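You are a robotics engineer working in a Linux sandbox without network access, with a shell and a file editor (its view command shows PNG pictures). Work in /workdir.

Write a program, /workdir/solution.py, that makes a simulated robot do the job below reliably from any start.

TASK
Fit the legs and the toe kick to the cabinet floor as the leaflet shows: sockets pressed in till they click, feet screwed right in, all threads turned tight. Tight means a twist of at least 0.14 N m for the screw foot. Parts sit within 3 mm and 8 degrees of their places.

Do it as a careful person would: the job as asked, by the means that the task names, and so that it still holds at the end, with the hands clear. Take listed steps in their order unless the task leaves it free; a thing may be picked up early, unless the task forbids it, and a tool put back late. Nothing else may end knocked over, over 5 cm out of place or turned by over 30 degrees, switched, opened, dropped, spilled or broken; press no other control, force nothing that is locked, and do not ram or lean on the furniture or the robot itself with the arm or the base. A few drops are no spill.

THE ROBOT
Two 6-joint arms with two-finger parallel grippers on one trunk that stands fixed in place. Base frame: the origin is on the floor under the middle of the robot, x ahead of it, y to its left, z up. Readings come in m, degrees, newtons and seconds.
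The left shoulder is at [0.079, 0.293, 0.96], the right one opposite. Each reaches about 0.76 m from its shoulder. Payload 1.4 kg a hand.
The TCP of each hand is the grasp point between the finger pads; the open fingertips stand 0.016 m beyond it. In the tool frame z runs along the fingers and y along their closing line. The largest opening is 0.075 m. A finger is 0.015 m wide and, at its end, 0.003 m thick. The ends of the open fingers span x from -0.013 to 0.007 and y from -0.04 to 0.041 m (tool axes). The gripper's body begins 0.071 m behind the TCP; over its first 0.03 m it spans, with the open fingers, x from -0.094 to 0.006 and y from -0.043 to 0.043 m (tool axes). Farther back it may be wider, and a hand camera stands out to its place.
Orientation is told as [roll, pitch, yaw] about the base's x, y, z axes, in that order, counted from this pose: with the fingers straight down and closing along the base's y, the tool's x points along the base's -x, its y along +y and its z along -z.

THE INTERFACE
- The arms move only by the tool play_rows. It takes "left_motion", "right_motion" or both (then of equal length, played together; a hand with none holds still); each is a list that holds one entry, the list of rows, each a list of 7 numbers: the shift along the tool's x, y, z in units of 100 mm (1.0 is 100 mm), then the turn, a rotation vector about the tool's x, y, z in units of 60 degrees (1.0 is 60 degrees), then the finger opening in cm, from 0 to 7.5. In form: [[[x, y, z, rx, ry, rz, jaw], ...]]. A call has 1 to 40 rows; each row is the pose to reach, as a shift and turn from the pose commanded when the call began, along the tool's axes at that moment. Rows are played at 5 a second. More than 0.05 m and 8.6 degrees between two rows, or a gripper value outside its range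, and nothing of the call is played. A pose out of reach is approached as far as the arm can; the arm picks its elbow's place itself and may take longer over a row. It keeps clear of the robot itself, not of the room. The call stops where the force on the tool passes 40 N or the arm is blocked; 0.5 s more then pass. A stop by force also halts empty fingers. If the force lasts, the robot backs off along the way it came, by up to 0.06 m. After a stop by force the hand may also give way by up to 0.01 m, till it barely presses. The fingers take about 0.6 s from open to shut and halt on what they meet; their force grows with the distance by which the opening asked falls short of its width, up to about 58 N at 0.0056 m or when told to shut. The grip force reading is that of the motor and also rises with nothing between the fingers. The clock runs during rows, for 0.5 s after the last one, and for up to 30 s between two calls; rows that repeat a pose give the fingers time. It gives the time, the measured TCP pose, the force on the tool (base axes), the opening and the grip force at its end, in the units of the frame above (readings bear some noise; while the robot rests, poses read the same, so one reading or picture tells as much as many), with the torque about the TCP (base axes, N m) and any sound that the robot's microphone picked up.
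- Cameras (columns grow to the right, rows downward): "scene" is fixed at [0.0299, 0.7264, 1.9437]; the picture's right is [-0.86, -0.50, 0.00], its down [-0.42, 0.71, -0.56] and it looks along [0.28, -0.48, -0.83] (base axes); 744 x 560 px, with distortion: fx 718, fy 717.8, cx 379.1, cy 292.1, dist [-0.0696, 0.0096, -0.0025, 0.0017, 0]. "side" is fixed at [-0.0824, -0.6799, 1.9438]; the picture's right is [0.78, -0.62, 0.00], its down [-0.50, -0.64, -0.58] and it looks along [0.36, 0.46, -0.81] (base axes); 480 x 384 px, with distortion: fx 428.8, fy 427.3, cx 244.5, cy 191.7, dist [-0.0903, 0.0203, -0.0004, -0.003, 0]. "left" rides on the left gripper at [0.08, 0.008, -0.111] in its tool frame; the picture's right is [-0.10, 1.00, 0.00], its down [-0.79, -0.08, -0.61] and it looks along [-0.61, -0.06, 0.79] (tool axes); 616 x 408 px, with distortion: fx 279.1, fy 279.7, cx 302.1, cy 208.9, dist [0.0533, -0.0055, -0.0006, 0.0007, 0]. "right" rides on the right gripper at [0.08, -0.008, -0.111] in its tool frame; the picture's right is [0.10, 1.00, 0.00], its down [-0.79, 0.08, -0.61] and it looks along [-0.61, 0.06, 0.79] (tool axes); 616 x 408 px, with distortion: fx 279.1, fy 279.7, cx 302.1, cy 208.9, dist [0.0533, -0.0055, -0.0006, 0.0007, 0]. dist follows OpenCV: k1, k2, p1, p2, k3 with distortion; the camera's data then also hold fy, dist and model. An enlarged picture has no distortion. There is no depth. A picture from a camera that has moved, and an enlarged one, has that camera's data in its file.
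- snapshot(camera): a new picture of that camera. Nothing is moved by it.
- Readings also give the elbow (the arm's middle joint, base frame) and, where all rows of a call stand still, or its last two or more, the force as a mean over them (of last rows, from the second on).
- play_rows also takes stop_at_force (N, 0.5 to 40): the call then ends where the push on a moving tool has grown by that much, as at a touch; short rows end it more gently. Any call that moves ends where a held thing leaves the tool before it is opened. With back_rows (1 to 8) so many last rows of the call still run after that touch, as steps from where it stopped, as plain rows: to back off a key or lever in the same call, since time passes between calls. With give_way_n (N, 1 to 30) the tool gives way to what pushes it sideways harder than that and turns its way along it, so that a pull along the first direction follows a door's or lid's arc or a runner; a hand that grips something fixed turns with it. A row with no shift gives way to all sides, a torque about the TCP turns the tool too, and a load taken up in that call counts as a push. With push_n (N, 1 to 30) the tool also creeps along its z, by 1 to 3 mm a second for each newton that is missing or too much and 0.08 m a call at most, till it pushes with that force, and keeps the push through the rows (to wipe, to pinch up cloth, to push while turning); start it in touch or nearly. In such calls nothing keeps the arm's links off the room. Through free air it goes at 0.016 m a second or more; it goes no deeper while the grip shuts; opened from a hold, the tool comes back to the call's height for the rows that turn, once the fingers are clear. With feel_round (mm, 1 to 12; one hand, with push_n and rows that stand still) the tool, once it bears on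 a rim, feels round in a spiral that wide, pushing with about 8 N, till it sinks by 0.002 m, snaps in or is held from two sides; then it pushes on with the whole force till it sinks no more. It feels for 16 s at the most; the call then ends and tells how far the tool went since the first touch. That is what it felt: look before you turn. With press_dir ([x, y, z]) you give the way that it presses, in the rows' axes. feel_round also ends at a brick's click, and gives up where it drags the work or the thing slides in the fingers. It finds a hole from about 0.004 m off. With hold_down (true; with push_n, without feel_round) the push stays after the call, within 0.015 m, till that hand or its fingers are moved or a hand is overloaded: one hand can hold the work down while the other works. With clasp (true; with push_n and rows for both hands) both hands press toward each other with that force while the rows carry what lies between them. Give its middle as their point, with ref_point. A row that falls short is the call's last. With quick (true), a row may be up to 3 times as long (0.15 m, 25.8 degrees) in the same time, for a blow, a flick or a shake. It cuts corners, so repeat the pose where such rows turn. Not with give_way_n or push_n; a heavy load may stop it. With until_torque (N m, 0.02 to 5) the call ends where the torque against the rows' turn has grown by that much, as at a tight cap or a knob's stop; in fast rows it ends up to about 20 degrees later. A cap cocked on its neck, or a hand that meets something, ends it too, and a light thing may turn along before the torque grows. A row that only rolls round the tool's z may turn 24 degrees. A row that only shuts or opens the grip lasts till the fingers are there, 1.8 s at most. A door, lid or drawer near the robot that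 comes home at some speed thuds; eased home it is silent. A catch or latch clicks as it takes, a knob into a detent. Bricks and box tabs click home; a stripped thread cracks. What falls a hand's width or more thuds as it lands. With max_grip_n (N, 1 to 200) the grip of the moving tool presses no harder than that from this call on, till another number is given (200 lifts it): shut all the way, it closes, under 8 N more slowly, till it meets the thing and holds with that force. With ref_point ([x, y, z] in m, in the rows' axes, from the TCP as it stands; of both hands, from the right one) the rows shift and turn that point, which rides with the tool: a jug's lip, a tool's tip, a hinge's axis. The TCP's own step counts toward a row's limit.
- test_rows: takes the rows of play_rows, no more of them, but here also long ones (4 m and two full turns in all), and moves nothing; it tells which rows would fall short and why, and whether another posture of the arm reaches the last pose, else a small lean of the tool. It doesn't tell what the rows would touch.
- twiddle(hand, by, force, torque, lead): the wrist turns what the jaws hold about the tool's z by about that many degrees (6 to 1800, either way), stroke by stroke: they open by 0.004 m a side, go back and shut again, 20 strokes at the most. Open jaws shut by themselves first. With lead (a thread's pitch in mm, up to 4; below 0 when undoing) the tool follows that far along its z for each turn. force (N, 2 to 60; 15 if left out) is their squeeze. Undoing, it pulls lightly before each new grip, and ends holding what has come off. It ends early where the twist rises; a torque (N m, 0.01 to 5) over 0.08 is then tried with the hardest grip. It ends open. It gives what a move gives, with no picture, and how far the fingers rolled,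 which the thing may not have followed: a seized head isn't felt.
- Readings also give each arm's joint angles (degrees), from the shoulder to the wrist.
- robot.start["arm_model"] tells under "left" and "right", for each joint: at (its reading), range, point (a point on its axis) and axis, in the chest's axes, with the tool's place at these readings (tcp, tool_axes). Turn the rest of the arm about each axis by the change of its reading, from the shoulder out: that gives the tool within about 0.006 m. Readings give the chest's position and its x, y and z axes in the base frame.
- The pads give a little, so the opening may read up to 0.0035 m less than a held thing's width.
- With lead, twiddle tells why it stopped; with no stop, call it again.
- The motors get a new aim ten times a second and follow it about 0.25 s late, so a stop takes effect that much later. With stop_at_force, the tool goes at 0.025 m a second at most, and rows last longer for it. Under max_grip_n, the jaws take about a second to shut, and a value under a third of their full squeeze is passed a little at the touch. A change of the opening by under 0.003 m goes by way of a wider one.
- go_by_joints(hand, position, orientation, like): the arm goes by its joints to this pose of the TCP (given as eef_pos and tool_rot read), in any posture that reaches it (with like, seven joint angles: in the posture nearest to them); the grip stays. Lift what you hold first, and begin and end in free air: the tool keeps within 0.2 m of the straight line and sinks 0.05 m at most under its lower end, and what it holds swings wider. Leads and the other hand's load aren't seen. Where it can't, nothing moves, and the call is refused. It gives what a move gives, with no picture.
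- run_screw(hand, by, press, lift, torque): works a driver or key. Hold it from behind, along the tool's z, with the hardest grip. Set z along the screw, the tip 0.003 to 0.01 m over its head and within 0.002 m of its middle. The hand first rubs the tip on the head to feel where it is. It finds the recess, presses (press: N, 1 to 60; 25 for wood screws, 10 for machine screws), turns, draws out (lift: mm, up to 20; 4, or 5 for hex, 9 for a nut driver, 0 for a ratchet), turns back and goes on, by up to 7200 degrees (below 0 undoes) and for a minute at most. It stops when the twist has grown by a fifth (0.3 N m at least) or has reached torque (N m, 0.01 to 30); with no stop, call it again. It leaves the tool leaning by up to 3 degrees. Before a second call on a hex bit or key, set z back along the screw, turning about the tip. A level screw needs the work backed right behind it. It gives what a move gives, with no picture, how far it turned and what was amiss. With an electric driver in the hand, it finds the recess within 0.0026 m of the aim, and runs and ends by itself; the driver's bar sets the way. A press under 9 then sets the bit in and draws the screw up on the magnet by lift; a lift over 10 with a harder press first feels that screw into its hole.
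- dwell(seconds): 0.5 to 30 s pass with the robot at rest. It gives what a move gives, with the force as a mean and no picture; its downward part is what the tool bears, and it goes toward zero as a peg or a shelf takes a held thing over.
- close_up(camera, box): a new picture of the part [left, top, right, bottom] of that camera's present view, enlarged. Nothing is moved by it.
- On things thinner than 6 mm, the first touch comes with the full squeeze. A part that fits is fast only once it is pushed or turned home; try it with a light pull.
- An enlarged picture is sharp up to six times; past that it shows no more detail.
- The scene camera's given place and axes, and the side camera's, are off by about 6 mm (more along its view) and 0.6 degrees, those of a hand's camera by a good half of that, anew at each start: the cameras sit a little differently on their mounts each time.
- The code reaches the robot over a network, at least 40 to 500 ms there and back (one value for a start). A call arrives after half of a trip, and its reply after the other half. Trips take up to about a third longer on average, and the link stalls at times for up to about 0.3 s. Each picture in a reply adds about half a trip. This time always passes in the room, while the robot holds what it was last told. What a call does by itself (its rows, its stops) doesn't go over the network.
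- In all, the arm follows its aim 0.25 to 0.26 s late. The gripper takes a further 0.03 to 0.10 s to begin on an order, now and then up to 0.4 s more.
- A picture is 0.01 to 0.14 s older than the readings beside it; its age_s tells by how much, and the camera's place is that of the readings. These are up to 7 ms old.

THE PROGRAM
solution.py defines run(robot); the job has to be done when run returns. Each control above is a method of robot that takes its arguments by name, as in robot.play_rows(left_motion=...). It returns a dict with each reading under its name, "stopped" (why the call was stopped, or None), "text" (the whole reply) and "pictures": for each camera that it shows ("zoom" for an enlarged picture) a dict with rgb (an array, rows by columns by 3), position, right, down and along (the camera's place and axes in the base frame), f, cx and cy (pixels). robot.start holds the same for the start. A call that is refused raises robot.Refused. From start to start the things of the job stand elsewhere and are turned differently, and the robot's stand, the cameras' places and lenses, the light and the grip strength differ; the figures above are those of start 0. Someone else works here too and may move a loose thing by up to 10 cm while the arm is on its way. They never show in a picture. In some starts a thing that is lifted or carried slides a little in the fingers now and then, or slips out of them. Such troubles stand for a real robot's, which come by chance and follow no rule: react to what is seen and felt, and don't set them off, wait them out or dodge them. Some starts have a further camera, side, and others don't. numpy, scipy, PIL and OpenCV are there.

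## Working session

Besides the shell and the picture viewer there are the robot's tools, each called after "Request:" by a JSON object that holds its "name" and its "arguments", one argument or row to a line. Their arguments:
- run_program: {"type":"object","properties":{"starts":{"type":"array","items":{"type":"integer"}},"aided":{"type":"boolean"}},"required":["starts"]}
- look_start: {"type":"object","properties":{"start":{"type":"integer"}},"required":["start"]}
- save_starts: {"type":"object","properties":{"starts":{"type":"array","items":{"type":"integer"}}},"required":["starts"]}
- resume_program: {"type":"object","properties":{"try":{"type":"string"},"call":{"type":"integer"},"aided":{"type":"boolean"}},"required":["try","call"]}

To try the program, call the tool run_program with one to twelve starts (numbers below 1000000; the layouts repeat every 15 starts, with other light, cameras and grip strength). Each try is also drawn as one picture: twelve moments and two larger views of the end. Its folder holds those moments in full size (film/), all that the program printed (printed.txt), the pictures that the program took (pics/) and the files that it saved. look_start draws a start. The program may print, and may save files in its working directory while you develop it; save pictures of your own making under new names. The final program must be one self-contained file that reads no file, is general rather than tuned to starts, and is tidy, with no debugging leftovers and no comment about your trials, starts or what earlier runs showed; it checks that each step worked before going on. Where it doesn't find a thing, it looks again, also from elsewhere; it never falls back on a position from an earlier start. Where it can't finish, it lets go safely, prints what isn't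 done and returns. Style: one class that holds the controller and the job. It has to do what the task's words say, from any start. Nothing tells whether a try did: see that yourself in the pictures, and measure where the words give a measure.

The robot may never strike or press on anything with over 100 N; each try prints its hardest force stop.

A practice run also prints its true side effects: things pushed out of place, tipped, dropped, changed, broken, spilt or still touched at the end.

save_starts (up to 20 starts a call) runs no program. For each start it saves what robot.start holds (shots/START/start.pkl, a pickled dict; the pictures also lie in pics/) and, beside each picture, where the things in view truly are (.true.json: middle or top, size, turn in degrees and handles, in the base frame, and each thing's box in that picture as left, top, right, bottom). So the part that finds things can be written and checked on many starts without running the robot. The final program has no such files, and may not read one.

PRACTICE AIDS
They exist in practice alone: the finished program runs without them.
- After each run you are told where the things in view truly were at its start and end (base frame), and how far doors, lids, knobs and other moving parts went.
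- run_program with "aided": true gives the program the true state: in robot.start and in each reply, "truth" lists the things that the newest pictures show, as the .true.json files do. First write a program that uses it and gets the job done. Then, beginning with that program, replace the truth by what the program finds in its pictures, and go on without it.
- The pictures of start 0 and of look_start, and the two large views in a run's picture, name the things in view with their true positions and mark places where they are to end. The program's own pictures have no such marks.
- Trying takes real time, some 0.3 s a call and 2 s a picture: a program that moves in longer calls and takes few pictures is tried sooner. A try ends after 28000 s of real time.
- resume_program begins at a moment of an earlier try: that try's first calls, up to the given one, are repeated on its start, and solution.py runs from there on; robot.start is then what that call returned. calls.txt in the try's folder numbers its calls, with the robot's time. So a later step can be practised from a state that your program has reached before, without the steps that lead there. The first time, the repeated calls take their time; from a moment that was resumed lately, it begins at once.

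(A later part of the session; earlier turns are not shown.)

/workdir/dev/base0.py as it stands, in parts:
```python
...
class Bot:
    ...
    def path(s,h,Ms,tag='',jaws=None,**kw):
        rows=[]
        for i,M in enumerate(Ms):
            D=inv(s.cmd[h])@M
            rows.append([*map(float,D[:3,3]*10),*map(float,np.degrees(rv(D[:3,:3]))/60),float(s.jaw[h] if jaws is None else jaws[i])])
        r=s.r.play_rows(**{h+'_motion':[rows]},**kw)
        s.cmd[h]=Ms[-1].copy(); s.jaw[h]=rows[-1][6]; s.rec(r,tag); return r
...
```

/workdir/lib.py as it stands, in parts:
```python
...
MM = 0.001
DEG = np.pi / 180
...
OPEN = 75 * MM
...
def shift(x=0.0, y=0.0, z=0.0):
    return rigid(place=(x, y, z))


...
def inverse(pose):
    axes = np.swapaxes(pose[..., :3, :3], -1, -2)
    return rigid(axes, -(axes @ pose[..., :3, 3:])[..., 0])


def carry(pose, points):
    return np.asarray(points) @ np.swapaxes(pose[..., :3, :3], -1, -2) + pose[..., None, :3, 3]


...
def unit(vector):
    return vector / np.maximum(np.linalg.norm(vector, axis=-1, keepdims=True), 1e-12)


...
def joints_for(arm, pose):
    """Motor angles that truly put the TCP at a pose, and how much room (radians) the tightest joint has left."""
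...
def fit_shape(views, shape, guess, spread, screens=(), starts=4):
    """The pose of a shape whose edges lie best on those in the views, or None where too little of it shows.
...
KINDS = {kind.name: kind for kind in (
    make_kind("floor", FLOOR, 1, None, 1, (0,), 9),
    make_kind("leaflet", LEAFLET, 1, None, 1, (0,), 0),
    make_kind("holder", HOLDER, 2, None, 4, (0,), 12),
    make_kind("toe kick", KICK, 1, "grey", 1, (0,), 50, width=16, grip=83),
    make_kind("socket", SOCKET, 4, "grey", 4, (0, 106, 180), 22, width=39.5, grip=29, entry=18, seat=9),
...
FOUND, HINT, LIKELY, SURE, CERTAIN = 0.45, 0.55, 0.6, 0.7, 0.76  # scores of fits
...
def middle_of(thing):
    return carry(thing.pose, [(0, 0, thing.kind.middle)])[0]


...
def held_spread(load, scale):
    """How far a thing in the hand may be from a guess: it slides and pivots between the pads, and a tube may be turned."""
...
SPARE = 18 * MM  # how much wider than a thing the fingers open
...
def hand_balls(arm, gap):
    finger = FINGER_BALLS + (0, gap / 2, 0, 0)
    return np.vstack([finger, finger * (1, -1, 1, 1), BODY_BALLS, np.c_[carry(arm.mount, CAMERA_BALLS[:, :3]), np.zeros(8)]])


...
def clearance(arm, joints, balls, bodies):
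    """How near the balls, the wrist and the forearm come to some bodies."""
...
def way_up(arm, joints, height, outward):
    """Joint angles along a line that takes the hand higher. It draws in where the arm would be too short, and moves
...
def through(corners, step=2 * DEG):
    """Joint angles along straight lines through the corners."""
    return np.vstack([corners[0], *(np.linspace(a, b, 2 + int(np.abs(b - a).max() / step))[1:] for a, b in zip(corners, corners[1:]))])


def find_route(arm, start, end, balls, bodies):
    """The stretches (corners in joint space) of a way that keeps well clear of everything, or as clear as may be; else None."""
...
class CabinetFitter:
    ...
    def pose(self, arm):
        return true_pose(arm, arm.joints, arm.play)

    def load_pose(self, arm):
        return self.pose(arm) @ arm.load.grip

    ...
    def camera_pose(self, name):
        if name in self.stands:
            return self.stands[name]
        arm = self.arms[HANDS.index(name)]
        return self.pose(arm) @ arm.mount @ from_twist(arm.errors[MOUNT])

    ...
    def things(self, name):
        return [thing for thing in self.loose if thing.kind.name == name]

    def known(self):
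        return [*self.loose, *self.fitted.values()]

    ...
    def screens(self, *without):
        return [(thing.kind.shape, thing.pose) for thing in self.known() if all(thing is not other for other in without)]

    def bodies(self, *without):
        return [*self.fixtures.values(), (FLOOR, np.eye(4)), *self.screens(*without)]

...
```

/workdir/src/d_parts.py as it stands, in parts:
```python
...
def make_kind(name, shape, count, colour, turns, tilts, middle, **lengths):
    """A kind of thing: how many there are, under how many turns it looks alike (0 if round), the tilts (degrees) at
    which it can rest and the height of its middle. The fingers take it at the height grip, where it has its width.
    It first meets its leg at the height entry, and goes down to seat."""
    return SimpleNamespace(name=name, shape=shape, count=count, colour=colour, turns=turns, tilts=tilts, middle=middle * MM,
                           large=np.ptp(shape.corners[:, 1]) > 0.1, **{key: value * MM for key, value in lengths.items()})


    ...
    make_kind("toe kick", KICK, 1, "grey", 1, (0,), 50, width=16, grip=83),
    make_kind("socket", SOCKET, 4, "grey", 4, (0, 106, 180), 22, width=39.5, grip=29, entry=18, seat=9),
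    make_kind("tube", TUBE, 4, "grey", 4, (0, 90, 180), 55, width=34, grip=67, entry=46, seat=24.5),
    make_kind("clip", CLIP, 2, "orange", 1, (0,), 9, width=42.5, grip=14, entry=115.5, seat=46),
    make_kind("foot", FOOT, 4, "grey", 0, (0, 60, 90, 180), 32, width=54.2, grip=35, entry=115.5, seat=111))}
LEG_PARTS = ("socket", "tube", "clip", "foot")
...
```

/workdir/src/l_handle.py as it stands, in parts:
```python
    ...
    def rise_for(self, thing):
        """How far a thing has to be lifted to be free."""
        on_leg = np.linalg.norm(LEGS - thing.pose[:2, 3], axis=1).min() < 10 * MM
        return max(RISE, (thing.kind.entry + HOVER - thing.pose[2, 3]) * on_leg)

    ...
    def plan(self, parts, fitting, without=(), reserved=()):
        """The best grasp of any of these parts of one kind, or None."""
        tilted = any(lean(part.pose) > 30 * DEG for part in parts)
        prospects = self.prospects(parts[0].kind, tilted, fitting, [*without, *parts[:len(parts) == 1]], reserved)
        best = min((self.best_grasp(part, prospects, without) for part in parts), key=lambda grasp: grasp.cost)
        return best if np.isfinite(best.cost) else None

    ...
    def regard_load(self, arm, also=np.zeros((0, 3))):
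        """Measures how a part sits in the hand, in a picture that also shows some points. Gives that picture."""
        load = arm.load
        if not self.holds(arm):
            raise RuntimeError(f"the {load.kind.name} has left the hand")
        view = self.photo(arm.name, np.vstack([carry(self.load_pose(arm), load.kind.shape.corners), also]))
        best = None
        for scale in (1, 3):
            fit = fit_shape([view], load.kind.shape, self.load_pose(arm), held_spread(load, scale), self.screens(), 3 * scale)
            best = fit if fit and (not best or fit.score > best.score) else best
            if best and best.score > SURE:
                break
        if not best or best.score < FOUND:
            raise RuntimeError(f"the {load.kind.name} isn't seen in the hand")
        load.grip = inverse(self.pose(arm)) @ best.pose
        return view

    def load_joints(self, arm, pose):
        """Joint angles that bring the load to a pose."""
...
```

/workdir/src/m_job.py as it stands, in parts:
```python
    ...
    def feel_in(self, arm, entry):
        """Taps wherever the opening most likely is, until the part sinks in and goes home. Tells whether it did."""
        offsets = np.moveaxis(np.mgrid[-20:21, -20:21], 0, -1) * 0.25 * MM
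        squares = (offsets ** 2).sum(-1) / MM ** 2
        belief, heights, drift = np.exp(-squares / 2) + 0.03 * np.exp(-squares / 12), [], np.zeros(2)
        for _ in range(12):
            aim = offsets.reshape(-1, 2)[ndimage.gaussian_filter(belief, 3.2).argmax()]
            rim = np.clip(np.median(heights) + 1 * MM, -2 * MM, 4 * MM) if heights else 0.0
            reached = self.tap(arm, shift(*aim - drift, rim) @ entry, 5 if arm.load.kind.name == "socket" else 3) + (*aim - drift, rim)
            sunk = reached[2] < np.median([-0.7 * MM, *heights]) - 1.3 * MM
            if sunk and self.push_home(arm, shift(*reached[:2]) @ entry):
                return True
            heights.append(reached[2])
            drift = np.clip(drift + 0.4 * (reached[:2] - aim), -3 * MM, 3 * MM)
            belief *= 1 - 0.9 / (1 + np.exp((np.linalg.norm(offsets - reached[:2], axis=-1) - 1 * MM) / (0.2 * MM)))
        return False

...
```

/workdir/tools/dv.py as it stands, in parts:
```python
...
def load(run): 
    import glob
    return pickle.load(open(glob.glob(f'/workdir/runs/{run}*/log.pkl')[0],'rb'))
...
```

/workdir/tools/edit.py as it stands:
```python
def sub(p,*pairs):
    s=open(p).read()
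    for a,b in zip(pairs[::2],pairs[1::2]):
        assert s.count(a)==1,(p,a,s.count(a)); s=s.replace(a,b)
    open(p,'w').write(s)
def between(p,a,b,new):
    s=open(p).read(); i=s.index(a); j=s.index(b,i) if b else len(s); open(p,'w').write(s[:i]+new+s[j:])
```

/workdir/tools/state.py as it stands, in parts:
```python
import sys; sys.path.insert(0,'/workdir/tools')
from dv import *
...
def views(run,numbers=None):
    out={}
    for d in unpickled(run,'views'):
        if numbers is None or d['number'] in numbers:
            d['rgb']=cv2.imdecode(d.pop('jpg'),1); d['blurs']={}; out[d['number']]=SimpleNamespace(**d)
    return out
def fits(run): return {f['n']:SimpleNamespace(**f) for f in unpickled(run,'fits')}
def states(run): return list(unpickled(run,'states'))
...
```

```bash
cd /workdir && export OMP_NUM_THREADS=1 OPENBLAS_NUM_THREADS=1; timeout 100 python3 tools/state.py 019_start54:78,77 019_start58:95,96; cat src/c_shapes.py | sed -n 60,199p
```

```text
        near = np.nonzero(near & ~covered)[0]
        outside = solid.planes[:, :3] @ eye + solid.planes[:, 3] - margin
        slope = (points[near] - eye) @ solid.planes[:, :3].T
        share = -outside / np.where(np.abs(slope) < 1e-9, 1e-9, slope)
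        enter = np.where(slope <= -1e-9, share, 0).max(1, initial=0)
        covered[near] = enter < np.where(slope > -1e-9, share, 1).min(1, initial=1)
    return covered


def visible_edges(view, shape, pose, screens=()):
    """The rows of a shape's edges that a view shows, past the screens: pairs of a shape and its pose."""
    points, eye = shape.edges[:, :3], carry(inverse(pose), [view.pose[:3, 3]])[0]
    towards = unit(eye - points)
    first, second = (np.sum(towards * shape.edges[:, n:n + 3], 1) > 0 for n in (6, 9))
    rows = np.nonzero(np.where(shape.edges[:, 12] > 0, first | second, first != second))[0]
    rows = rows[in_picture(view, project(view, carry(pose, points[rows])), 4)]
    rows = rows[~hidden(points[rows] + towards[rows] * 0.4 * MM, eye, shape.solids)]
    for screen, screen_pose in (*view.screens, *screens):
        lifted = carry(pose, points[rows] + towards[rows] * 1.5 * MM)
        rows = rows[~hidden(lifted, view.pose[:3, 3], screen.solids, screen_pose, 0.7 * MM)]
    return rows


def smoothed(view, level_number):
    """The picture at a contrast that shows dark things too, blurred by 2 ** level_number * 0.7 pixels."""
    if level_number not in view.blurs:
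        toned = (view.rgb / np.float32(np.percentile(view.rgb[::4, ::4], 80) + 10) + np.float32(0.04)) ** np.float32(0.6)
        view.blurs[level_number] = cv2.GaussianBlur(toned.astype(np.float32), (0, 0), 0.7 * 2 ** level_number)
    return view.blurs[level_number]


def edge_profiles(view, shape, pose, reach, screens=(), steps=12):
    """How much of an edge the picture shows across each visible edge point, within reach (metres) either way.

    Gives the profiles, the shift across each edge per twist of the shape, the profiles' step in metres, and each
    point's share: points that fall together in the picture count as one.
    """
    rows = visible_edges(view, shape, pose, screens)
    points, tangents = shape.edges[rows, :3], shape.edges[rows, 3:6]
    pixels = project(view, carry(pose, points))
    slopes = np.stack([project(view, carry(pose, points + 1e-5 * axis)) - pixels for axis in np.eye(3)], -1) / 1e-5
    along = (slopes @ tangents[..., None])[..., 0]
    scale = view.focal[0] / np.linalg.norm(carry(pose, [shape.corners.mean(0)])[0] - view.pose[:3, 3])
    keep = np.linalg.norm(along, axis=1) > 0.25 * scale
    if not keep.any():
        return None
    points, pixels, slopes, along = points[keep], pixels[keep], slopes[keep], unit(along[keep])
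    across = along[:, ::-1] * [1, -1]
    step = max(reach * scale / steps, 0.5)
    image = smoothed(view, int(np.clip(np.log2(step * 1.3), 0, 4)))
    line = pixels[:, None] + np.arange(-steps - 1, steps + 2)[:, None] * step * across[:, None]
    wide = np.clip(scale * 0.7 * MM, 1, 5) * along[:, None]
    colours = [sample(image, line + n * wide) for n in (-1, 0, 1)]
    change = sum(colours) / 3
    change = np.linalg.norm(change[:, 2:] - change[:, :-2], axis=2) / min(step, 1.0)
    crossing = np.linalg.norm(colours[2] - colours[0], axis=2)[:, 1:-1] / max(1.0, np.linalg.norm(wide[0]) / step / 2)
    moves = (across[:, None] @ slopes)[:, 0] / scale
    shares = 1 / np.maximum(1 - cdist(pixels, pixels, "sqeuclidean") / (2.5 * MM * scale) ** 2, 0).sum(1)
    return SimpleNamespace(shares=shares, change=change, clean=change / (change + 0.7 * crossing + 0.05),
                           moves=np.c_[moves, np.cross(points, moves)], step=step / scale, pixel=1 / scale)


def edge_peaks(profile, count=3):
    """Offsets (metres) and weights of the clearest edges in each profile."""
    change = profile.change
    left, middle, right = change[:, :-2], change[:, 1:-1], change[:, 2:]
    weights = np.where((middle > left) & (middle >= right), profile.clean[:, 1:-1] ** 2, 0)
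    weights *= (middle / ndimage.maximum_filter1d(change + 1e-6, 7, axis=1)[:, 1:-1]) ** 2
    offsets = np.arange(middle.shape[1]) - middle.shape[1] // 2 + (left - right) / np.minimum(2 * (left - 2 * middle + right), -1e-9)
    best = np.argsort(-weights, axis=1)[:, :count]
    weights = np.take_along_axis(weights, best, 1)
    return np.where(weights > 0, np.take_along_axis(offsets, best, 1), 0) * profile.step, weights


def edge_evidence(views, shape, pose, reach, screens):
    """The edge profiles of several views as one, with their peaks; None where too little of the shape shows."""
    profiles = [profile for profile in (edge_profiles(view, shape, pose, reach, screens) for view in views) if profile]
    if sum(len(profile.shares) for profile in profiles) < 8:
        return None
    offsets, weights = (np.vstack(column) for column in zip(*map(edge_peaks, profiles)))
    steps, pixels, shares = (np.concatenate([getattr(profile, name) * np.ones(len(profile.shares)) for profile in profiles])
                             for name in ("step", "pixel", "shares"))
    return SimpleNamespace(moves=np.vstack([profile.moves for profile in profiles]), offsets=offsets, weights=weights,
                           steps=steps, pixels=pixels, shares=shares, clean=np.vstack([profile.clean for profile in profiles]))


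def likely_states(evidence, root, count):
    """The best few of many random states (twists in units of their spread), by the edges that they would lie on."""
    tries = np.vstack([np.zeros(6), np.random.default_rng(0).uniform(-2.3, 2.3, (1500, 6))])
    tries *= np.where(np.linalg.norm(evidence.moves @ root, axis=0) > 0.3 * np.linalg.norm(evidence.steps), 1, 0)
    tries[::2] *= 0.5
    marks = np.pad(ndimage.gaussian_filter1d(evidence.clean ** 2, 0.8, axis=1), ((0, 0), (1, 1)))
    shifts = tries @ (evidence.moves @ root).T / evidence.steps
    places = np.clip(np.rint(shifts).astype(int) + marks.shape[1] // 2, 0, marks.shape[1] - 1)
    merit, best = np.average(marks[np.arange(len(marks)), places], 1, evidence.shares) - 0.002 * (tries ** 2).sum(1), []
    for _ in range(count):
        best.append(merit.argmax())
        merit[((shifts - shifts[best[-1]]) ** 2).mean(1) < 4] = -np.inf
    return tries[list(dict.fromkeys(best))]


def refine_shape(views, shape, guess, root, state, reach, screens):
    """Draws a shape's edges onto the nearest ones in the views, with a shrinking reach."""
    for last in (False, False, True):
        evidence = edge_evidence(views, shape, guess @ from_twist(root @ state), 1.5 * MM if last else reach, screens)
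        if evidence is None:
            return None
        moves, change = evidence.moves @ root, np.zeros(6)
        for width in (2.5, 2.0, 1.5, 1.2, 1.0):
            sigma = width * np.hypot(evidence.steps, 0.15 * MM)
            misses = evidence.offsets - (moves @ change)[:, None]
            belief = evidence.weights * np.exp(-0.5 * (misses / sigma[:, None]) ** 2)
            belief *= 1.4 * evidence.shares[:, None] / (belief.sum(1, keepdims=True) + 0.08)
            doubt = np.linalg.inv(moves.T @ (moves * (belief.sum(1) / (3 * sigma) ** 2)[:, None]) + np.eye(6))
            change = change + doubt @ (moves.T @ ((belief * misses).sum(1) / (3 * sigma) ** 2) - state - change)
        state, reach = state + change, max(reach / 2, 2 * MM)
    misses = (evidence.offsets - (moves @ change)[:, None]) / np.hypot(0.7 * evidence.pixels, 0.35 * MM)[:, None]
    score = np.average((np.clip(evidence.weights / 0.3, 0, 1) * np.exp(-0.5 * misses ** 2)).max(1), weights=evidence.shares)
    return SimpleNamespace(pose=guess @ from_twist(root @ state), covariance=root @ doubt @ root.T, score=score,
                           count=evidence.shares.sum(), merit=score - 0.002 * state @ state)


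def best_of(fits):
    return max(filter(None, fits), key=lambda fit: fit.merit, default=None)


def fit_shape(views, shape, guess, spread, screens=(), starts=4):
    """The pose of a shape whose edges lie best on those in the views, or None where too little of it shows.

    spread tells how far the guess may be off: six deviations in its own axes, or the root of a covariance.
    The result's score is the share of the visible edge points that were found.
    """
    root = np.diag(spread) if np.ndim(spread) == 1 else spread
    swings = root[:3] + np.cross(root[3:].T, shape.corners[:, None]).swapaxes(1, 2)
    reach = max(2.4 * np.linalg.norm(swings, axis=2).max(), 2 * MM)
    evidence = edge_evidence(views, shape, guess, reach, screens)
    if evidence is None:
        return None
    return best_of(refine_shape(views, shape, guess, root, state, max(reach / 3, 2 * MM), screens)
                   for state in likely_states(evidence, root, starts))
```

View /tmp/a.png

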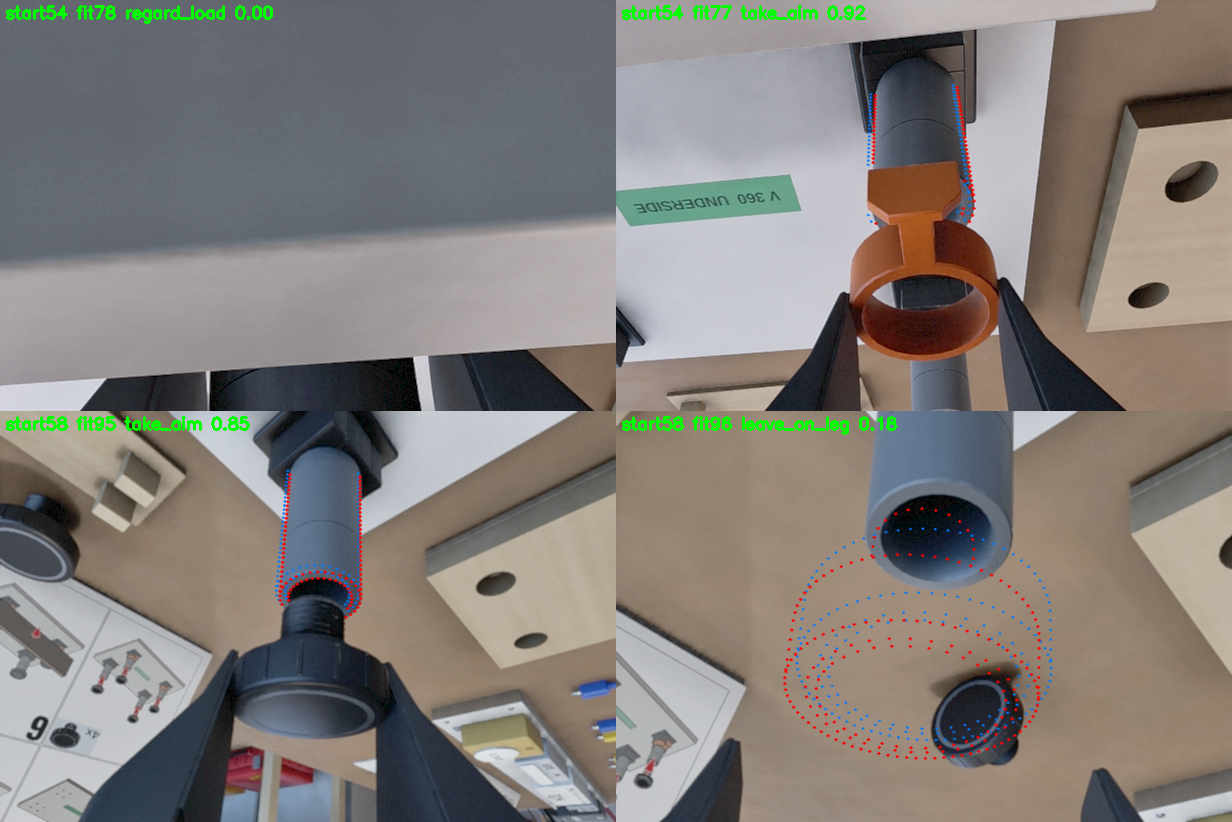

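```bash
cd /workdir && cat > tools/taps.py <<'E'
import re,sys,glob,numpy as np
def arr(s): return np.array(s.replace('[','').replace(']','').split(),float)
kind=sys.argv[2]
for d in sorted(glob.glob(f'/workdir/runs/{sys.argv[1]}_start*')):
    cur=None
    for l in open(d+'/log.txt'):
        m=re.search(r'regard_load<take_aim (\w+)',l)
        if m: cur=dict(kind=m[1],taps=[],n=l.split()[0]); continue
        if not cur: continue
        m=re.search(r' (\w) tap<feel_in \d+ load (\[.*?\]).* q (\[.*?\])',l)
        if m: cur['q']=m[1]+str(arr(m[3]).astype(int)[1:4]); cur['p']=arr(m[2])
        m=re.search(r'tap tap (\[.*?\])',l)
        if m: cur['taps'].append(cur['p'])
        m=re.search(r'bear<push_home \d+ load (\[.*?\])',l)
        if m: cur['end']=arr(m[1])
        m=re.search(r'leave_on_leg<deliver \w+ v.*at (\[.*?\]) score (\S+)',l)
        if m:
            if cur['kind']==kind:
                e={'FOOT':115.5,'TUBE':46,'SOCKET':18,'CLIP':115.5}[kind]
                print(d[-2:],cur['n'],cur.get('q'),'z',' '.join('%.1f'%(t[2]-e) for t in cur['taps']),'| end %.1f'%(cur.get('end',[0,0,0])[2]-e),'seen %.1f'%(arr(m[1])[2]-e),m[2],'xy',np.round((cur['taps'][-1]-cur['taps'][0])[:2],1) if len(cur['taps'])>1 else '')
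            cur=None
E
python3 tools/taps.py 01[89] FOOT
```

```text
31 #299 r[46 61 71] z -5.9 | end -6.1 seen -5.9 0.86 xy 
31 #369 r[49 56 48] z -5.1 | end -4.9 seen -5.4 0.86 xy 
31 #458 r[ 10 115  49] z -6.5 | end -6.5 seen -6.1 0.86 xy 
31 #526 r[43 64 66] z -5.9 | end -6.0 seen -6.0 0.85 xy 
32 #306 r[40 70 65] z -5.2 | end -6.2 seen -5.8 0.85 xy 
32 #375 r[38 74 38] z -1.3 -2.3 -7.0 | end -6.6 seen -4.8 0.82 xy [0.9 3.1]
32 #461 r[  8 117  50] z -6.6 | end -6.7 seen -5.4 0.86 xy 
32 #530 r[37 75 63] z -5.4 | end -6.4 seen -5.3 0.88 xy 
33 #538 r[39 73 57] z -5.2 | end -5.7 seen -5.3 0.84 xy 
33 #607 r[53 52 44] z -5.2 | end -5.1 seen -3.4 0.81 xy 
33 #680 r[ 22 100  62] z -6.2 | end -6.3 seen -6.4 0.85 xy 
33 #750 r[39 71 54] z -6.3 | end -6.4 seen -4.9 0.87 xy 
34 #312 r[36 82 26] z -0.8 -4.6 | end -5.2 seen -4.3 0.86 xy [ 2.3 -0.9]
34 #392 r[56 49 34] z -4.3 | end -4.8 seen -4.5 0.86 xy 
34 #491 r[40 73 73] z -6.1 | end -6.3 seen -5.9 0.89 xy 
35 #263 r[42 68 65] z -6.1 | end -6.1 seen -5.4 0.84 xy 
35 #332 r[51 52 52] z -5.6 | end -6.0 seen -4.9 0.85 xy 
35 #404 r[ 14 108  57] z -6.5 | end -6.5 seen -6.0 0.87 xy 
35 #473 r[43 63 68] z -6.0 | end -6.5 seen -5.6 0.87 xy 
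36 #328 r[52 50 72] z -5.2 | end -6.3 seen -5.9 0.85 xy 
36 #397 r[52 56 29] z -4.8 | end -5.7 seen -5.1 0.80 xy 
36 #471 r[34 84 26] z -2.7 | end -2.2 seen -5.4 0.84 xy 
36 #561 l[ 18 113   1] z -4.9 | end -5.3 seen -3.2 0.74 xy 
39 #299 r[47 57 63] z -5.3 | end -5.6 seen -5.5 0.84 xy 
39 #371 r[54 50 44] z -5.3 | end -5.7 seen -4.9 0.85 xy 
39 #503 r[ 19 103  51] z -6.5 | end -6.4 seen -6.0 0.85 xy 
41 #315 r[45 61 67] z -6.0 | end -6.2 seen -5.8 0.86 xy 
41 #385 r[55 46 46] z -6.4 | end -5.9 seen -4.3 0.84 xy 
41 #457 r[ 20 111   2] z -4.5 | end -5.1 seen -3.2 0.84 xy 
42 #332 r[49 55 55] z -0.9 -4.7 | end -6.1 seen -6.0 0.84 xy [1.2 0.9]
42 #412 r[53 50 40] z -5.1 | end -5.3 seen -4.5 0.86 xy 
42 #506 r[31 83 64] z -6.3 | end -6.5 seen -6.4 0.89 xy 
42 #648 r[47 57 64] z -6.2 | end -7.1 seen -5.6 0.85 xy 
43 #335 r[45 62 68] z -5.4 | end -5.7 seen -6.3 0.85 xy 
43 #405 r[55 48 47] z -4.5 | end -5.0 seen -5.6 0.86 xy 
43 #488 l[ 26 101   5] z -4.9 | end -5.3 seen -3.6 0.69 xy 
45 #434 r[46 63 56] z -5.0 | end -4.8 seen -4.4 0.82 xy 
45 #514 r[38 77 74] z -5.6 | end -5.5 seen -6.0 0.89 xy 
45 #583 r[53 58 27] z 1.4 2.2 -2.7 | end -3.5 seen -2.4 0.73 xy [-8.6 -0.9]
45 #662 r[50 53 62] z -5.6 | end -5.8 seen -5.8 0.86 xy 
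48 #315 r[45 63 67] z -7.0 | end -6.7 seen -6.2 0.83 xy 
48 #384 r[53 53 43] z -1.2 -1.5 -6.3 | end -6.1 seen -4.9 0.86 xy [2.3 2.4]
48 #460 r[22 98 63] z -6.8 | end -6.9 seen -6.4 0.89 xy 
48 #528 r[45 61 62] z -5.6 | end -6.6 seen -5.3 0.90 xy 
49 #384 r[50 53 55] z -5.8 | end -6.0 seen -5.4 0.81 xy 
49 #462 r[56 50 32] z -4.8 | end -5.3 seen -5.3 0.83 xy 
49 #550 r[40 73 74] z -6.5 | end -6.3 seen -6.5 0.91 xy 
49 #619 r[27 98 12] z -4.6 | end -4.6 seen -4.2 0.74 xy 
51 #371 r[52 49 73] z -6.7 | end -6.6 seen -6.7 0.86 xy 
51 #441 r[53 55 31] z -1.5 -1.2 -1.6 -2.6 -2.2 -1.8 -2.4 -2.4 -3.0 -2.7 -2.0 -6.9 | end -7.0 seen -6.0 0.74 xy [2.6 4.5]
51 #534 r[ 16 106  47] z -6.4 | end -6.5 seen -6.3 0.84 xy 
51 #630 l[-20 152   0] z -4.0 | end -4.0 seen -3.9 0.70 xy 
53 #397 r[55 43 62] z -6.2 | end -6.6 seen -6.2 0.85 xy 
53 #481 r[42 68 70] z -7.0 | end -6.8 seen -6.2 0.87 xy 
53 #571 l[47 61 71] z -6.3 | end -6.7 seen -6.7 0.91 xy 
53 #659 r[48 63 29] z -5.3 | end -4.8 seen -3.8 0.80 xy 
54 #454 r[48 57 63] z -5.9 | end -5.9 seen -5.2 0.82 xy 
54 #528 r[55 48 45] z -4.7 | end -5.2 seen -5.0 0.86 xy 
54 #612 r[28 92 64] z -6.8 | end -6.7 seen -6.3 0.86 xy 
54 #711 r[ 18 121  -9] z -4.3 | end -4.1 seen -3.2 0.77 xy 
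55 #342 r[41 71 69] z -5.9 | end -6.1 seen -6.0 0.84 xy 
55 #409 r[50 54 52] z -1.3 -2.4 | end -2.3 seen -6.1 0.83 xy [-0.1 -0.9]
55 #484 r[ 17 107  62] z -6.1 | end -6.1 seen -6.1 0.85 xy 
55 #580 r[ 21 104  22] z -2.2 | end -2.1 seen -5.3 0.73 xy 
57 #293 r[49 56 55] z -5.2 | end -5.2 seen -5.7 0.83 xy 
57 #370 r[54 48 42] z -1.1 -1.9 -5.1 | end -6.1 seen -5.9 0.84 xy [-0.6  2.2]
57 #472 r[32 82 65] z -5.7 | end -5.9 seen -5.8 0.89 xy 
57 #614 r[47 57 64] z -5.9 | end -6.1 seen -6.4 0.84 xy 
58 #361 r[46 61 68] z -5.4 | end -5.9 seen -6.2 0.84 xy 
58 #431 r[53 50 47] z -2.2 | end -2.2 seen 0.1 0.18 xy 
58 #463 r[54 49 47] z -1.1 -5.2 | end -5.2 seen -6.1 0.86 xy [-0.8  1.2]
58 #565 l[31 87 68] z -6.6 | end -6.8 seen -6.9 0.86 xy 
58 #649 l[ 26 103   2] z -1.5 -4.9 | end -5.1 seen -3.3 0.80 xy [-1.7  0.1]
59 #384 r[53 47 69] z -5.9 | end -6.6 seen -6.1 0.82 xy 
59 #452 r[54 53 33] z -4.9 | end -5.8 seen -5.8 0.85 xy 
59 #532 r[29 90 61] z -6.6 | end -6.6 seen -6.4 0.88 xy 
59 #603 r[ 24 110  -4] z -4.6 | end -4.6 seen -3.2 0.78 xy 
```

```bash
cd /workdir && export OMP_NUM_THREADS=1 OPENBLAS_NUM_THREADS=1; grep -n "def held_spread" -A16 src/*.py | cut -d- -f3-; grep -n "def resting_spread" -A12 src/*.py | cut -d- -f3-; cat > tools/aimz.py <<'E'
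import sys,re,glob; sys.path.insert(0,'/workdir/tools')
from state import *
def arr(s): return np.array(s.replace('[','').replace(']','').split(),float)
kind=sys.argv[2]; out=[]
for d in sorted(glob.glob(f'/workdir/runs/{sys.argv[1]}_start*')):
    run=d.split('/')[-1]; cases=[]; cur=None
    for l in open(d+'/log.txt'):
        m=re.search(r'fit(\d+) regard_load<take_aim (\w+)',l)
        if m: cur=dict(kind=m[2],taps=[],n=l.split()[0],load=int(m[1])); continue
        if not cur: continue
        m=re.search(r'fit(\d+) take_aim<',l)
        if m: cur['fit']=int(m[1])
        m=re.search(r' (\w) tap<feel_in \d+ load (\[.*?\]).* q (\[.*?\])',l)
        if m: cur['p']=arr(m[2])
        if 'tap tap' in l: cur['taps'].append(cur['p'])
        m=re.search(r'bear<push_home \d+ load (\[.*?\])',l)
        if m: cur['end']=arr(m[1])
        if 'leave_on_leg<deliver' in l and 'fit' in l:
            if cur['kind']==kind and 'fit' in cur: cases.append(cur)
            cur=None
    if not cases: continue
    F=fits(run); V=views(run,{F[c['fit']].views[0] for c in cases})
    K=KINDS[kind.lower()]
    for c in cases:
        f=F[c['fit']]; v=V[f.views[0]]; sp=f.spread.copy(); sp[2]=2*MM
        g=fit_shape([v],f.shape,f.guess,sp,f.screens)
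        top=[(0,0,K.entry-f.guess[2,3])]
        if not g or not f.fit: continue
        a,b=carry(f.fit.pose,top)[0]*1000,carry(g.pose,top)[0]*1000
        sight=a/1000-v.pose[:3,3]; u=unit(sight*(1,1,0)); tan=np.hypot(*sight[:2])/-sight[2]
        e=c['end']; last=c['taps'][-1]
        out.append((e[2]-K.seat*1000,b[2]-K.entry*1000,(last-a)@u,(last-b)@u,len(c['taps']),tan))
        print(run[-2:],c['n'],'taps',len(c['taps']),'endz %.1f fitz %.1f sd %.1f | along old %.1f new %.1f tan %.1f score %.2f %.2f n %d'%(*out[-1][:2],np.sqrt(g.covariance[2,2])*1000,*out[-1][2:4],tan,f.fit.score,g.score,g.count),flush=True)
o=np.array(out); print('corr',np.corrcoef(o[:,0],o[:,1])[0,1],'sd',o[:,0].std(),(o[:,0]-o[:,1]).std(),'mean',o[:,0].mean(),o[:,1].mean())
E
timeout 500 python3 tools/aimz.py 019 FOOT
```

```text
src/e_search.py:41:def held_spread(load, scale):
    """How far a thing in the hand may be from a guess: it slides and pivots between the pads, and a tube may be turned."""
    hand = inverse(load.grip)
    axes = hand[:3, :3]
    root = np.block([[axes, np.cross(hand[:3, 3], axes.T).T], [0 * axes, axes]])
    across = 0.7 if load.kind.large else scale
    root = root * np.r_[np.array([2.2 * scale, across, 2.2 * scale]) * MM, np.array([across, 2.5 * scale, across]) * DEG]
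    return np.linalg.cholesky(root @ root.T + np.diag([0, 0, 0, 0, 0, (8 * DEG * scale * (load.kind.name == "tube")) ** 2]))


def coarse_view(view, place, scale):
    """A view shrunk to about scale pixels a metre at a place, with its colours and edges of eight directions marked."""
    share = min(1.0, scale * np.linalg.norm(place - view.pose[:3, 3]) / view.focal[0])
    rgb = cv2.resize(view.rgb, None, fx=share, fy=share, interpolation=cv2.INTER_AREA)
    small = SimpleNamespace(**{**vars(view), "rgb": rgb, "focal": view.focal * share, "blurs": {},
                               "centre": (view.centre + 0.5) * share - 0.5, "size": np.array(rgb.shape[1::-1])})
    slopes = [cv2.Sobel(smoothed(small, 0), cv2.CV_32F, *order, scale=0.25) for order in ((1, 0), (0, 1))]
src/e_search.py:30:def resting_spread(pose, sideways, height, turn, roll, tilt=0.4 * DEG):
    """How far a resting thing may be from a guess, as the root of a covariance in its own axes."""
    root = np.zeros((6, 6))
    root[:3, :3] = pose[:3, :3].T * (sideways, sideways, height)
    if abs(pose[2, 2]) > 0.95:
        root[3:, 3:] = np.diag([tilt, tilt, max(turn, roll)])
    else:
        root[3:, 3:] = np.c_[pose[2, :3] * turn, unit(np.cross(pose[2, :3], UP)) * 2 * DEG, UP * max(roll, DEG)]
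    return root


def held_spread(load, scale):
    """How far a thing in the hand may be from a guess: it slides and pivots between the pads, and a tube may be turned."""
45 #434 taps 1 endz -0.3 fitz 1.1 sd 0.7 | along old 0.9 new 1.7 tan 0.8 score 0.88 0.91 n 89
45 #514 taps 1 endz -1.0 fitz 0.6 sd 1.7 | along old 1.6 new 1.7 tan 0.4 score 0.95 0.96 n 17
45 #583 taps 3 endz 1.0 fitz 1.1 sd 0.4 | along old -3.9 new -2.5 tan 1.7 score 0.86 0.92 n 87
45 #662 taps 1 endz -1.3 fitz 0.1 sd 0.8 | along old 0.8 new 0.9 tan 0.8 score 0.86 0.86 n 71
48 #315 taps 1 endz -2.2 fitz 0.8 sd 1.0 | along old -0.1 new 0.3 tan 0.7 score 0.89 0.90 n 73
48 #384 taps 3 endz -1.6 fitz 0.8 sd 0.5 | along old 2.0 new 2.9 tan 1.3 score 0.81 0.83 n 105
48 #460 taps 1 endz -2.4 fitz 0.5 sd 1.4 | along old 0.3 new 0.5 tan 0.5 score 0.85 0.85 n 46
48 #528 taps 1 endz -2.1 fitz 1.1 sd 0.9 | along old -1.0 new -0.3 tan 0.7 score 0.83 0.84 n 67
49 #384 taps 1 endz -1.5 fitz 0.6 sd 0.8 | along old -1.2 new -0.7 tan 0.9 score 0.82 0.83 n 69
49 #462 taps 1 endz -0.8 fitz 0.8 sd 0.4 | along old 0.5 new 1.5 tan 1.7 score 0.89 0.91 n 103
49 #550 taps 1 endz -1.8 fitz 0.6 sd 1.9 | along old -0.0 new 0.1 tan 0.3 score 0.89 0.90 n 11
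49 #619 taps 1 endz -0.1 fitz -0.0 sd 0.4 | along old -2.0 new -2.1 tan 1.5 score 0.89 0.89 n 96
51 #371 taps 1 endz -2.1 fitz 0.3 sd 1.4 | along old 0.1 new 0.2 tan 0.6 score 0.79 0.78 n 50
51 #441 taps 12 endz -2.5 fitz -0.2 sd 0.5 | along old 3.0 new 2.8 tan 1.7 score 0.84 0.84 n 89
51 #534 taps 1 endz -2.0 fitz -0.8 sd 1.0 | along old 0.2 new -0.2 tan 0.7 score 0.80 0.82 n 61
51 #630 taps 1 endz 0.5 fitz -0.2 sd 0.4 | along old -3.4 new -3.6 tan 1.7 score 0.90 0.90 n 92
53 #397 taps 1 endz -2.1 fitz 1.0 sd 0.9 | along old -0.0 new 0.6 tan 0.9 score 0.83 0.85 n 80
53 #481 taps 1 endz -2.3 fitz 0.2 sd 1.5 | along old -0.1 new -0.1 tan 0.5 score 0.86 0.87 n 40
53 #571 taps 1 endz -2.2 fitz -0.0 sd 2.0 | along old 2.2 new 2.2 tan 0.4 score 0.99 0.99 n 8
53 #659 taps 1 endz -0.3 fitz 1.6 sd 0.5 | along old -2.6 new -0.5 tan 1.7 score 0.76 0.86 n 80
54 #454 taps 1 endz -1.4 fitz 0.0 sd 0.9 | along old -0.3 new -0.3 tan 0.8 score 0.86 0.86 n 68
54 #528 taps 1 endz -0.7 fitz 0.4 sd 0.5 | along old 0.5 new 1.0 tan 1.3 score 0.85 0.86 n 105
54 #612 taps 1 endz -2.2 fitz 0.4 sd 1.3 | along old 0.1 new 0.2 tan 0.5 score 0.86 0.86 n 47
54 #711 taps 1 endz 0.4 fitz 0.7 sd 0.4 | along old -2.7 new -1.6 tan 2.2 score 0.89 0.90 n 84
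55 #342 taps 1 endz -1.6 fitz 0.6 sd 1.5 | along old 0.3 new 0.4 tan 0.5 score 0.76 0.80 n 53
55 #409 taps 2 endz 2.2 fitz -0.3 sd 0.8 | along old -1.8 new -2.1 tan 1.0 score 0.80 0.80 n 72
55 #484 taps 1 endz -1.6 fitz 0.9 sd 1.7 | along old 0.4 new 0.7 tan 0.4 score 0.79 0.80 n 25
55 #580 taps 1 endz 2.4 fitz -0.1 sd 0.6 | along old -2.2 new -2.3 tan 1.3 score 0.84 0.82 n 73
57 #293 taps 1 endz -0.7 fitz 0.9 sd 0.8 | along old -1.0 new -0.5 tan 0.9 score 0.87 0.85 n 83
57 #370 taps 3 endz -1.6 fitz 0.8 sd 0.5 | along old 0.1 new 1.0 tan 1.2 score 0.85 0.88 n 105
57 #472 taps 1 endz -1.4 fitz 0.4 sd 1.6 | along old 0.9 new 1.1 tan 0.5 score 0.82 0.83 n 34
57 #614 taps 1 endz -1.6 fitz -0.3 sd 0.8 | along old -1.0 new -1.1 tan 0.6 score 0.87 0.87 n 69
58 #361 taps 1 endz -1.4 fitz 1.1 sd 1.3 | along old -0.2 new 0.3 tan 0.6 score 0.83 0.84 n 64
58 #431 taps 1 endz 2.3 fitz 0.5 sd 0.7 | along old -0.7 new -0.3 tan 1.3 score 0.85 0.84 n 74
58 #463 taps 2 endz -0.7 fitz 0.1 sd 0.7 | along old -0.6 new -0.5 tan 1.2 score 0.87 0.87 n 76
58 #565 taps 1 endz -2.3 fitz 0.7 sd 1.8 | along old 0.8 new 1.0 tan 0.3 score 0.84 0.85 n 23
58 #649 taps 2 endz -0.6 fitz 1.0 sd 0.4 | along old -1.4 new 0.1 tan 1.8 score 0.87 0.90 n 92
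59 #384 taps 1 endz -2.1 fitz 0.2 sd 1.1 | along old -0.0 new 0.0 tan 0.6 score 0.84 0.83 n 62
59 #452 taps 1 endz -1.3 fitz 1.1 sd 0.5 | along old 0.4 new 1.6 tan 1.7 score 0.86 0.90 n 90
59 #532 taps 1 endz -2.1 fitz 0.4 sd 1.6 | along old -0.2 new -0.1 tan 0.5 score 0.86 0.85 n 37
59 #603 taps 1 endz -0.1 fitz 0.2 sd 0.3 | along old -1.2 new -0.9 tan 2.3 score 0.85 0.85 n 80
corr -0.07890217922372812 sd 1.2703173333089555 1.3971934383569482 mean -1.0536585365853641 0.4812822916102901
```

```bash
cd /workdir && export OMP_NUM_THREADS=1 OPENBLAS_NUM_THREADS=1; python3 - <<'E'
import sys; sys.path.insert(0,'tools')
from edit import *
sub('src/m_job.py','''        offsets = np.moveaxis(np.mgrid[-20:21, -20:21], 0, -1) * 0.25 * MM
        squares = (offsets ** 2).sum(-1) / MM ** 2
        belief, heights, drift = np.exp(-squares / 2) + 0.03 * np.exp(-squares / 12), [], np.zeros(2)
        for _ in range(12):
''','''        kind, sight = arm.load.kind, entry[:3, 3] - self.camera_pose(arm.name)[:3, 3]
        doubt = (np.eye(2) + 0.7 * np.outer(sight[:2], sight[:2]) / sight[2] ** 2) * MM ** 2
        offsets = np.moveaxis(np.mgrid[-32:33, -32:33], 0, -1) * 0.25 * MM
        squares = (offsets @ np.linalg.inv(doubt) * offsets).sum(-1)
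        belief, heights, drift = np.exp(-squares / 2) + 0.03 * np.exp(-squares / 12), [], np.zeros(2)
        for _ in range(14):
''','5 if arm.load.kind.name == "socket" else 3)','5 if kind.name == "socket" else 3)',
'np.median([-0.7 * MM, *heights]) - 1.3 * MM','np.median([-0.7 * MM, *heights]) - kind.dip')
sub('src/d_parts.py','entry=18, seat=9)','entry=18, seat=9, dip=1.3)','entry=46, seat=24.5)','entry=46, seat=24.5, dip=2)',
'entry=115.5, seat=46)','entry=115.5, seat=46, dip=2)','entry=115.5, seat=111)','entry=115.5, seat=111, dip=3)',
'It first meets its leg at the height entry, and goes down to seat."""','It first meets its leg at the height entry, sinks by dip at least where it finds the opening, and goes down to seat."""')
sub('src/l_handle.py','''        best = None
        for scale in (1, 3):
            fit = fit_shape([view], load.kind.shape, self.load_pose(arm), held_spread(load, scale), self.screens(), 3 * scale)
            best = fit if fit and (not best or fit.score > best.score) else best
            if best and best.score > SURE:
                break
        if not best or best.score < FOUND:
            raise RuntimeError(f"the {load.kind.name} isn't seen in the hand")
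        load.grip = inverse(self.pose(arm)) @ best.pose
        return view
''','''        best = None
        for scale in (1, 3):
            fit = fit_shape([view], load.kind.shape, self.load_pose(arm), held_spread(load, scale), self.screens(), 3 * scale)
            best = fit if fit and (not best or fit.score > best.score) else best
            if best and best.score > SURE:
                break
        if best and best.score < FOUND:
            raise RuntimeError(f"the {load.kind.name} isn't seen in the hand")
        if best:
            load.grip = inverse(self.pose(arm)) @ best.pose
        return view
''')
E
./build.sh; cat tools/sv_test.py | head -30; cat > tools/replan.py <<'E'
import sys; sys.path.insert(0,'/workdir/tools')
from state import *
class Refused(Exception): pass
def restored(run,call,cls=CabinetFitter):
    start=pickle.load(open(f'/workdir/runs/{run}/start.pkl','rb')); s=cls(SimpleNamespace(start=start,Refused=Refused)); s.reading=dict(start)
    vars(s).update([st for k,st in states(run) if k==call][-1]); return s
E
cat > /tmp/t.py <<'E'
import sys; sys.path.insert(0,'/workdir/tools')
from replan import *
for call in (524,622):
    s=restored('019_start58',call)
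    g=s.plan(s.things('foot'),True); arm=g.arm; arm.gap=min(g.thing.kind.width+SPARE,OPEN)
    print(arm.name,g.cost,middle_of(g.thing)*1000,arm.aim/DEG, arm.park/DEG)
    j=joints_for(arm,shift(z=s.rise_for(g.thing))@g.thing.pose@g.pose)[0]; print(j/DEG)
    balls=hand_balls(arm,arm.gap); B=s.bodies()
    for h,o in [(0,0),(0.03,0),(0.06,0),(0.1,0),(0.15,0),(0.2,0),(0.1,1)]:
        up=way_up(arm,j,h,o); p=through(up) if len(up)>1 else up
        c=np.array([clearance(arm,p,balls,[b]) for b in B]); print(h,o,(up[-1]/DEG).round(),(c.min(0)[::max(1,len(p)//8)]*1000).round(),[ (list(s.fixtures)+['floor']+[t.kind.name for t in s.known()])[i] for i in c.argmin(0)[::max(1,len(p)//4)]])
    print(find_route(arm,arm.aim,j,balls,B) is None)
E
timeout 200 python3 /tmp/t.py
```

```text
import sys,time,re; sys.path.insert(0,'/workdir/tools')
from sv_stats import *
def leaflet(f,run):
    L=open(f'/workdir/runs/{run}/log.txt').read().split('\n'); i=next(i for i,l in enumerate(L) if 'calibrate' in l)
    ns=[int(re.search(r'view(\d+)',l).group(1)) for l in L[:i] if re.search(r'  view\d+ ',l)][-2:]
    V=list(views(run,set(ns)).values()); del f.fixtures['leaflet']
    for v in V: v.screens=f.camera_screens(v.name)
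    x=search_views(V,KINDS['leaflet'],(.2,.4,-.2,.2)); f.fixtures['leaflet']=(LEAFLET_ROOM,x.pose)
    return [(*mmdeg(to_twist(x.pose))[[0,1,5]].round().tolist(),round(float(x.score),2)) for x in [x]+[search_views([v],KINDS['leaflet'],(.2,.4,-.2,.2)) for v in V] if x]
if __name__=='__main__':
  for n in map(int,sys.argv[1].split(',')):
    run=f'018_start{n}'; V,st=survey_views(run); V=[v for v in V[2:] if v.name not in HANDS]; f=fitter(run,st); _,T=world.world(n%15)
    print(n,'leaflet',leaflet(f,run)); f.choose_parks((0,0,0)); print('   parks',[round(a.park[0]/DEG) for a in f.arms])
    for v in V: v.screens=f.camera_screens(v.name)
    for only in (None,'scene'):
        f.loose=[]; f.doubts=[]; t0=time.process_time(); hints=f.spot_things([v for v in V if only in (None,v.name)])
        def tell(x):
            d,t=min(((np.linalg.norm((middle_of(t)-middle_of(x))[:2]),t) for t in T if t.kind is x.kind),key=lambda e:e[0])
            ok=(d<0.012+0.03*x.kind.large+0.005*(t.tilt>0)) and abs(lean(x.pose)/DEG-t.tilt)<15
            return ok,f'{"" if ok else "FALSE "}{x.kind.name}{tuple((middle_of(x)*1000).round().astype(int).tolist())}t{lean(x.pose)/DEG:.0f} {getattr(x,"score",0):.2f}'
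        print('  ',only,'%.0fs'%(time.process_time()-t0),'missing',{k:f.missing(k) for k in LARGE_THINGS+LEG_PARTS if f.missing(k)},[s for ok,s in map(tell,f.loose) if not ok],'hints',[s for ok,s in map(tell,hints)][:6],flush=True)
left 9.17510206643616 [253.7432  48.3285  29.1416] [-24.0033  55.2997  36.9312  84.5932   1.6387 -22.7423] [110. -12. 112.  70.   0.   0.]
[-24.3717  67.0376  42.8401  26.4537   5.8339   8.9859]
0 0 [-24.  67.  43.  26.   6.   9.] [10.] ['foot']
0.03 0 [-24.  66.  38.  33.   6.   9.] [10. 10.  8.  8.  7.] ['foot', 'foot', 'foot', 'foot', 'foot']
0.06 0 [-24.  63.  37.  36.   6.   9.] [10. 10.  8.  8.  7. 12. 22.] ['foot', 'foot', 'foot', 'foot', 'foot', 'foot', 'foot']
0.1 0 [-24.  58.  37.  41.   6.   9.] [10.  9.  8.  8.  7. 17. 29. 30. 30.] ['foot', 'foot', 'foot', 'foot', 'bench']
0.15 0 [-24.  52.  37.  47.   6.   9.] [10.  8.  8.  7.  7. 17. 24. 30. 30. 30. 30. 30. 30. 30.] ['foot', 'foot', 'foot', 'bench', 'bench']
0.2 0 [-24.  46.  37.  54.   6.   9.] [10.  7.  7. 29. 30. 30. 30. 30. 30.] ['foot', 'foot', 'bench', 'bench', 'bench']
0.1 1 [-24.  53.  46.  37.   6.   9.] [10.  6.  3.  1. 13. 29. 30. 30. 30.] ['foot', 'foot', 'foot', 'bench', 'bench']
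True
left 12.368814183093026 [260.4484  45.4599  31.7531] [-38.6201  20.8039  93.4375  62.4683   1.5888   5.2482] [110. -12. 112.  70.   0.   0.]
[-29.0198  68.2096  41.6712  25.1673 -17.8625 -16.5226]
0 0 [-29.  68.  42.  25. -18. -17.] [26.] ['foot']
0.03 0 [-29.  67.  37.  31. -18. -17.] [26. 24. 24. 24.] ['foot', 'foot', 'foot', 'foot']
0.06 0 [-29.  64.  37.  34. -18. -17.] [26. 24. 24. 24. 22. 19.] ['foot', 'foot', 'foot', 'foot', 'foot', 'foot']
0.1 0 [-29.  59.  37.  39. -18. -17.] [26. 24. 24. 23. 23. 21. 24. 30. 30.] ['foot', 'foot', 'foot', 'foot', 'bench']
0.15 0 [-29.  53.  37.  45. -18. -17.] [26. 24. 23. 23. 23. 21. 20. 29. 30. 30. 30. 30. 30. 30.] ['foot', 'foot', 'foot', 'bench', 'bench']
0.2 0 [-29.  46.  37.  52. -18. -17.] [26. 23. 22. 25. 30. 30. 30. 30. 30.] ['foot', 'foot', 'bench', 'bench', 'bench']
0.1 1 [-29.  54.  46.  35. -18. -17.] [26. 22. 20. 18. 16. 15. 22. 30. 30. 30.] ['foot', 'foot', 'foot', 'foot', 'bench']
False
```

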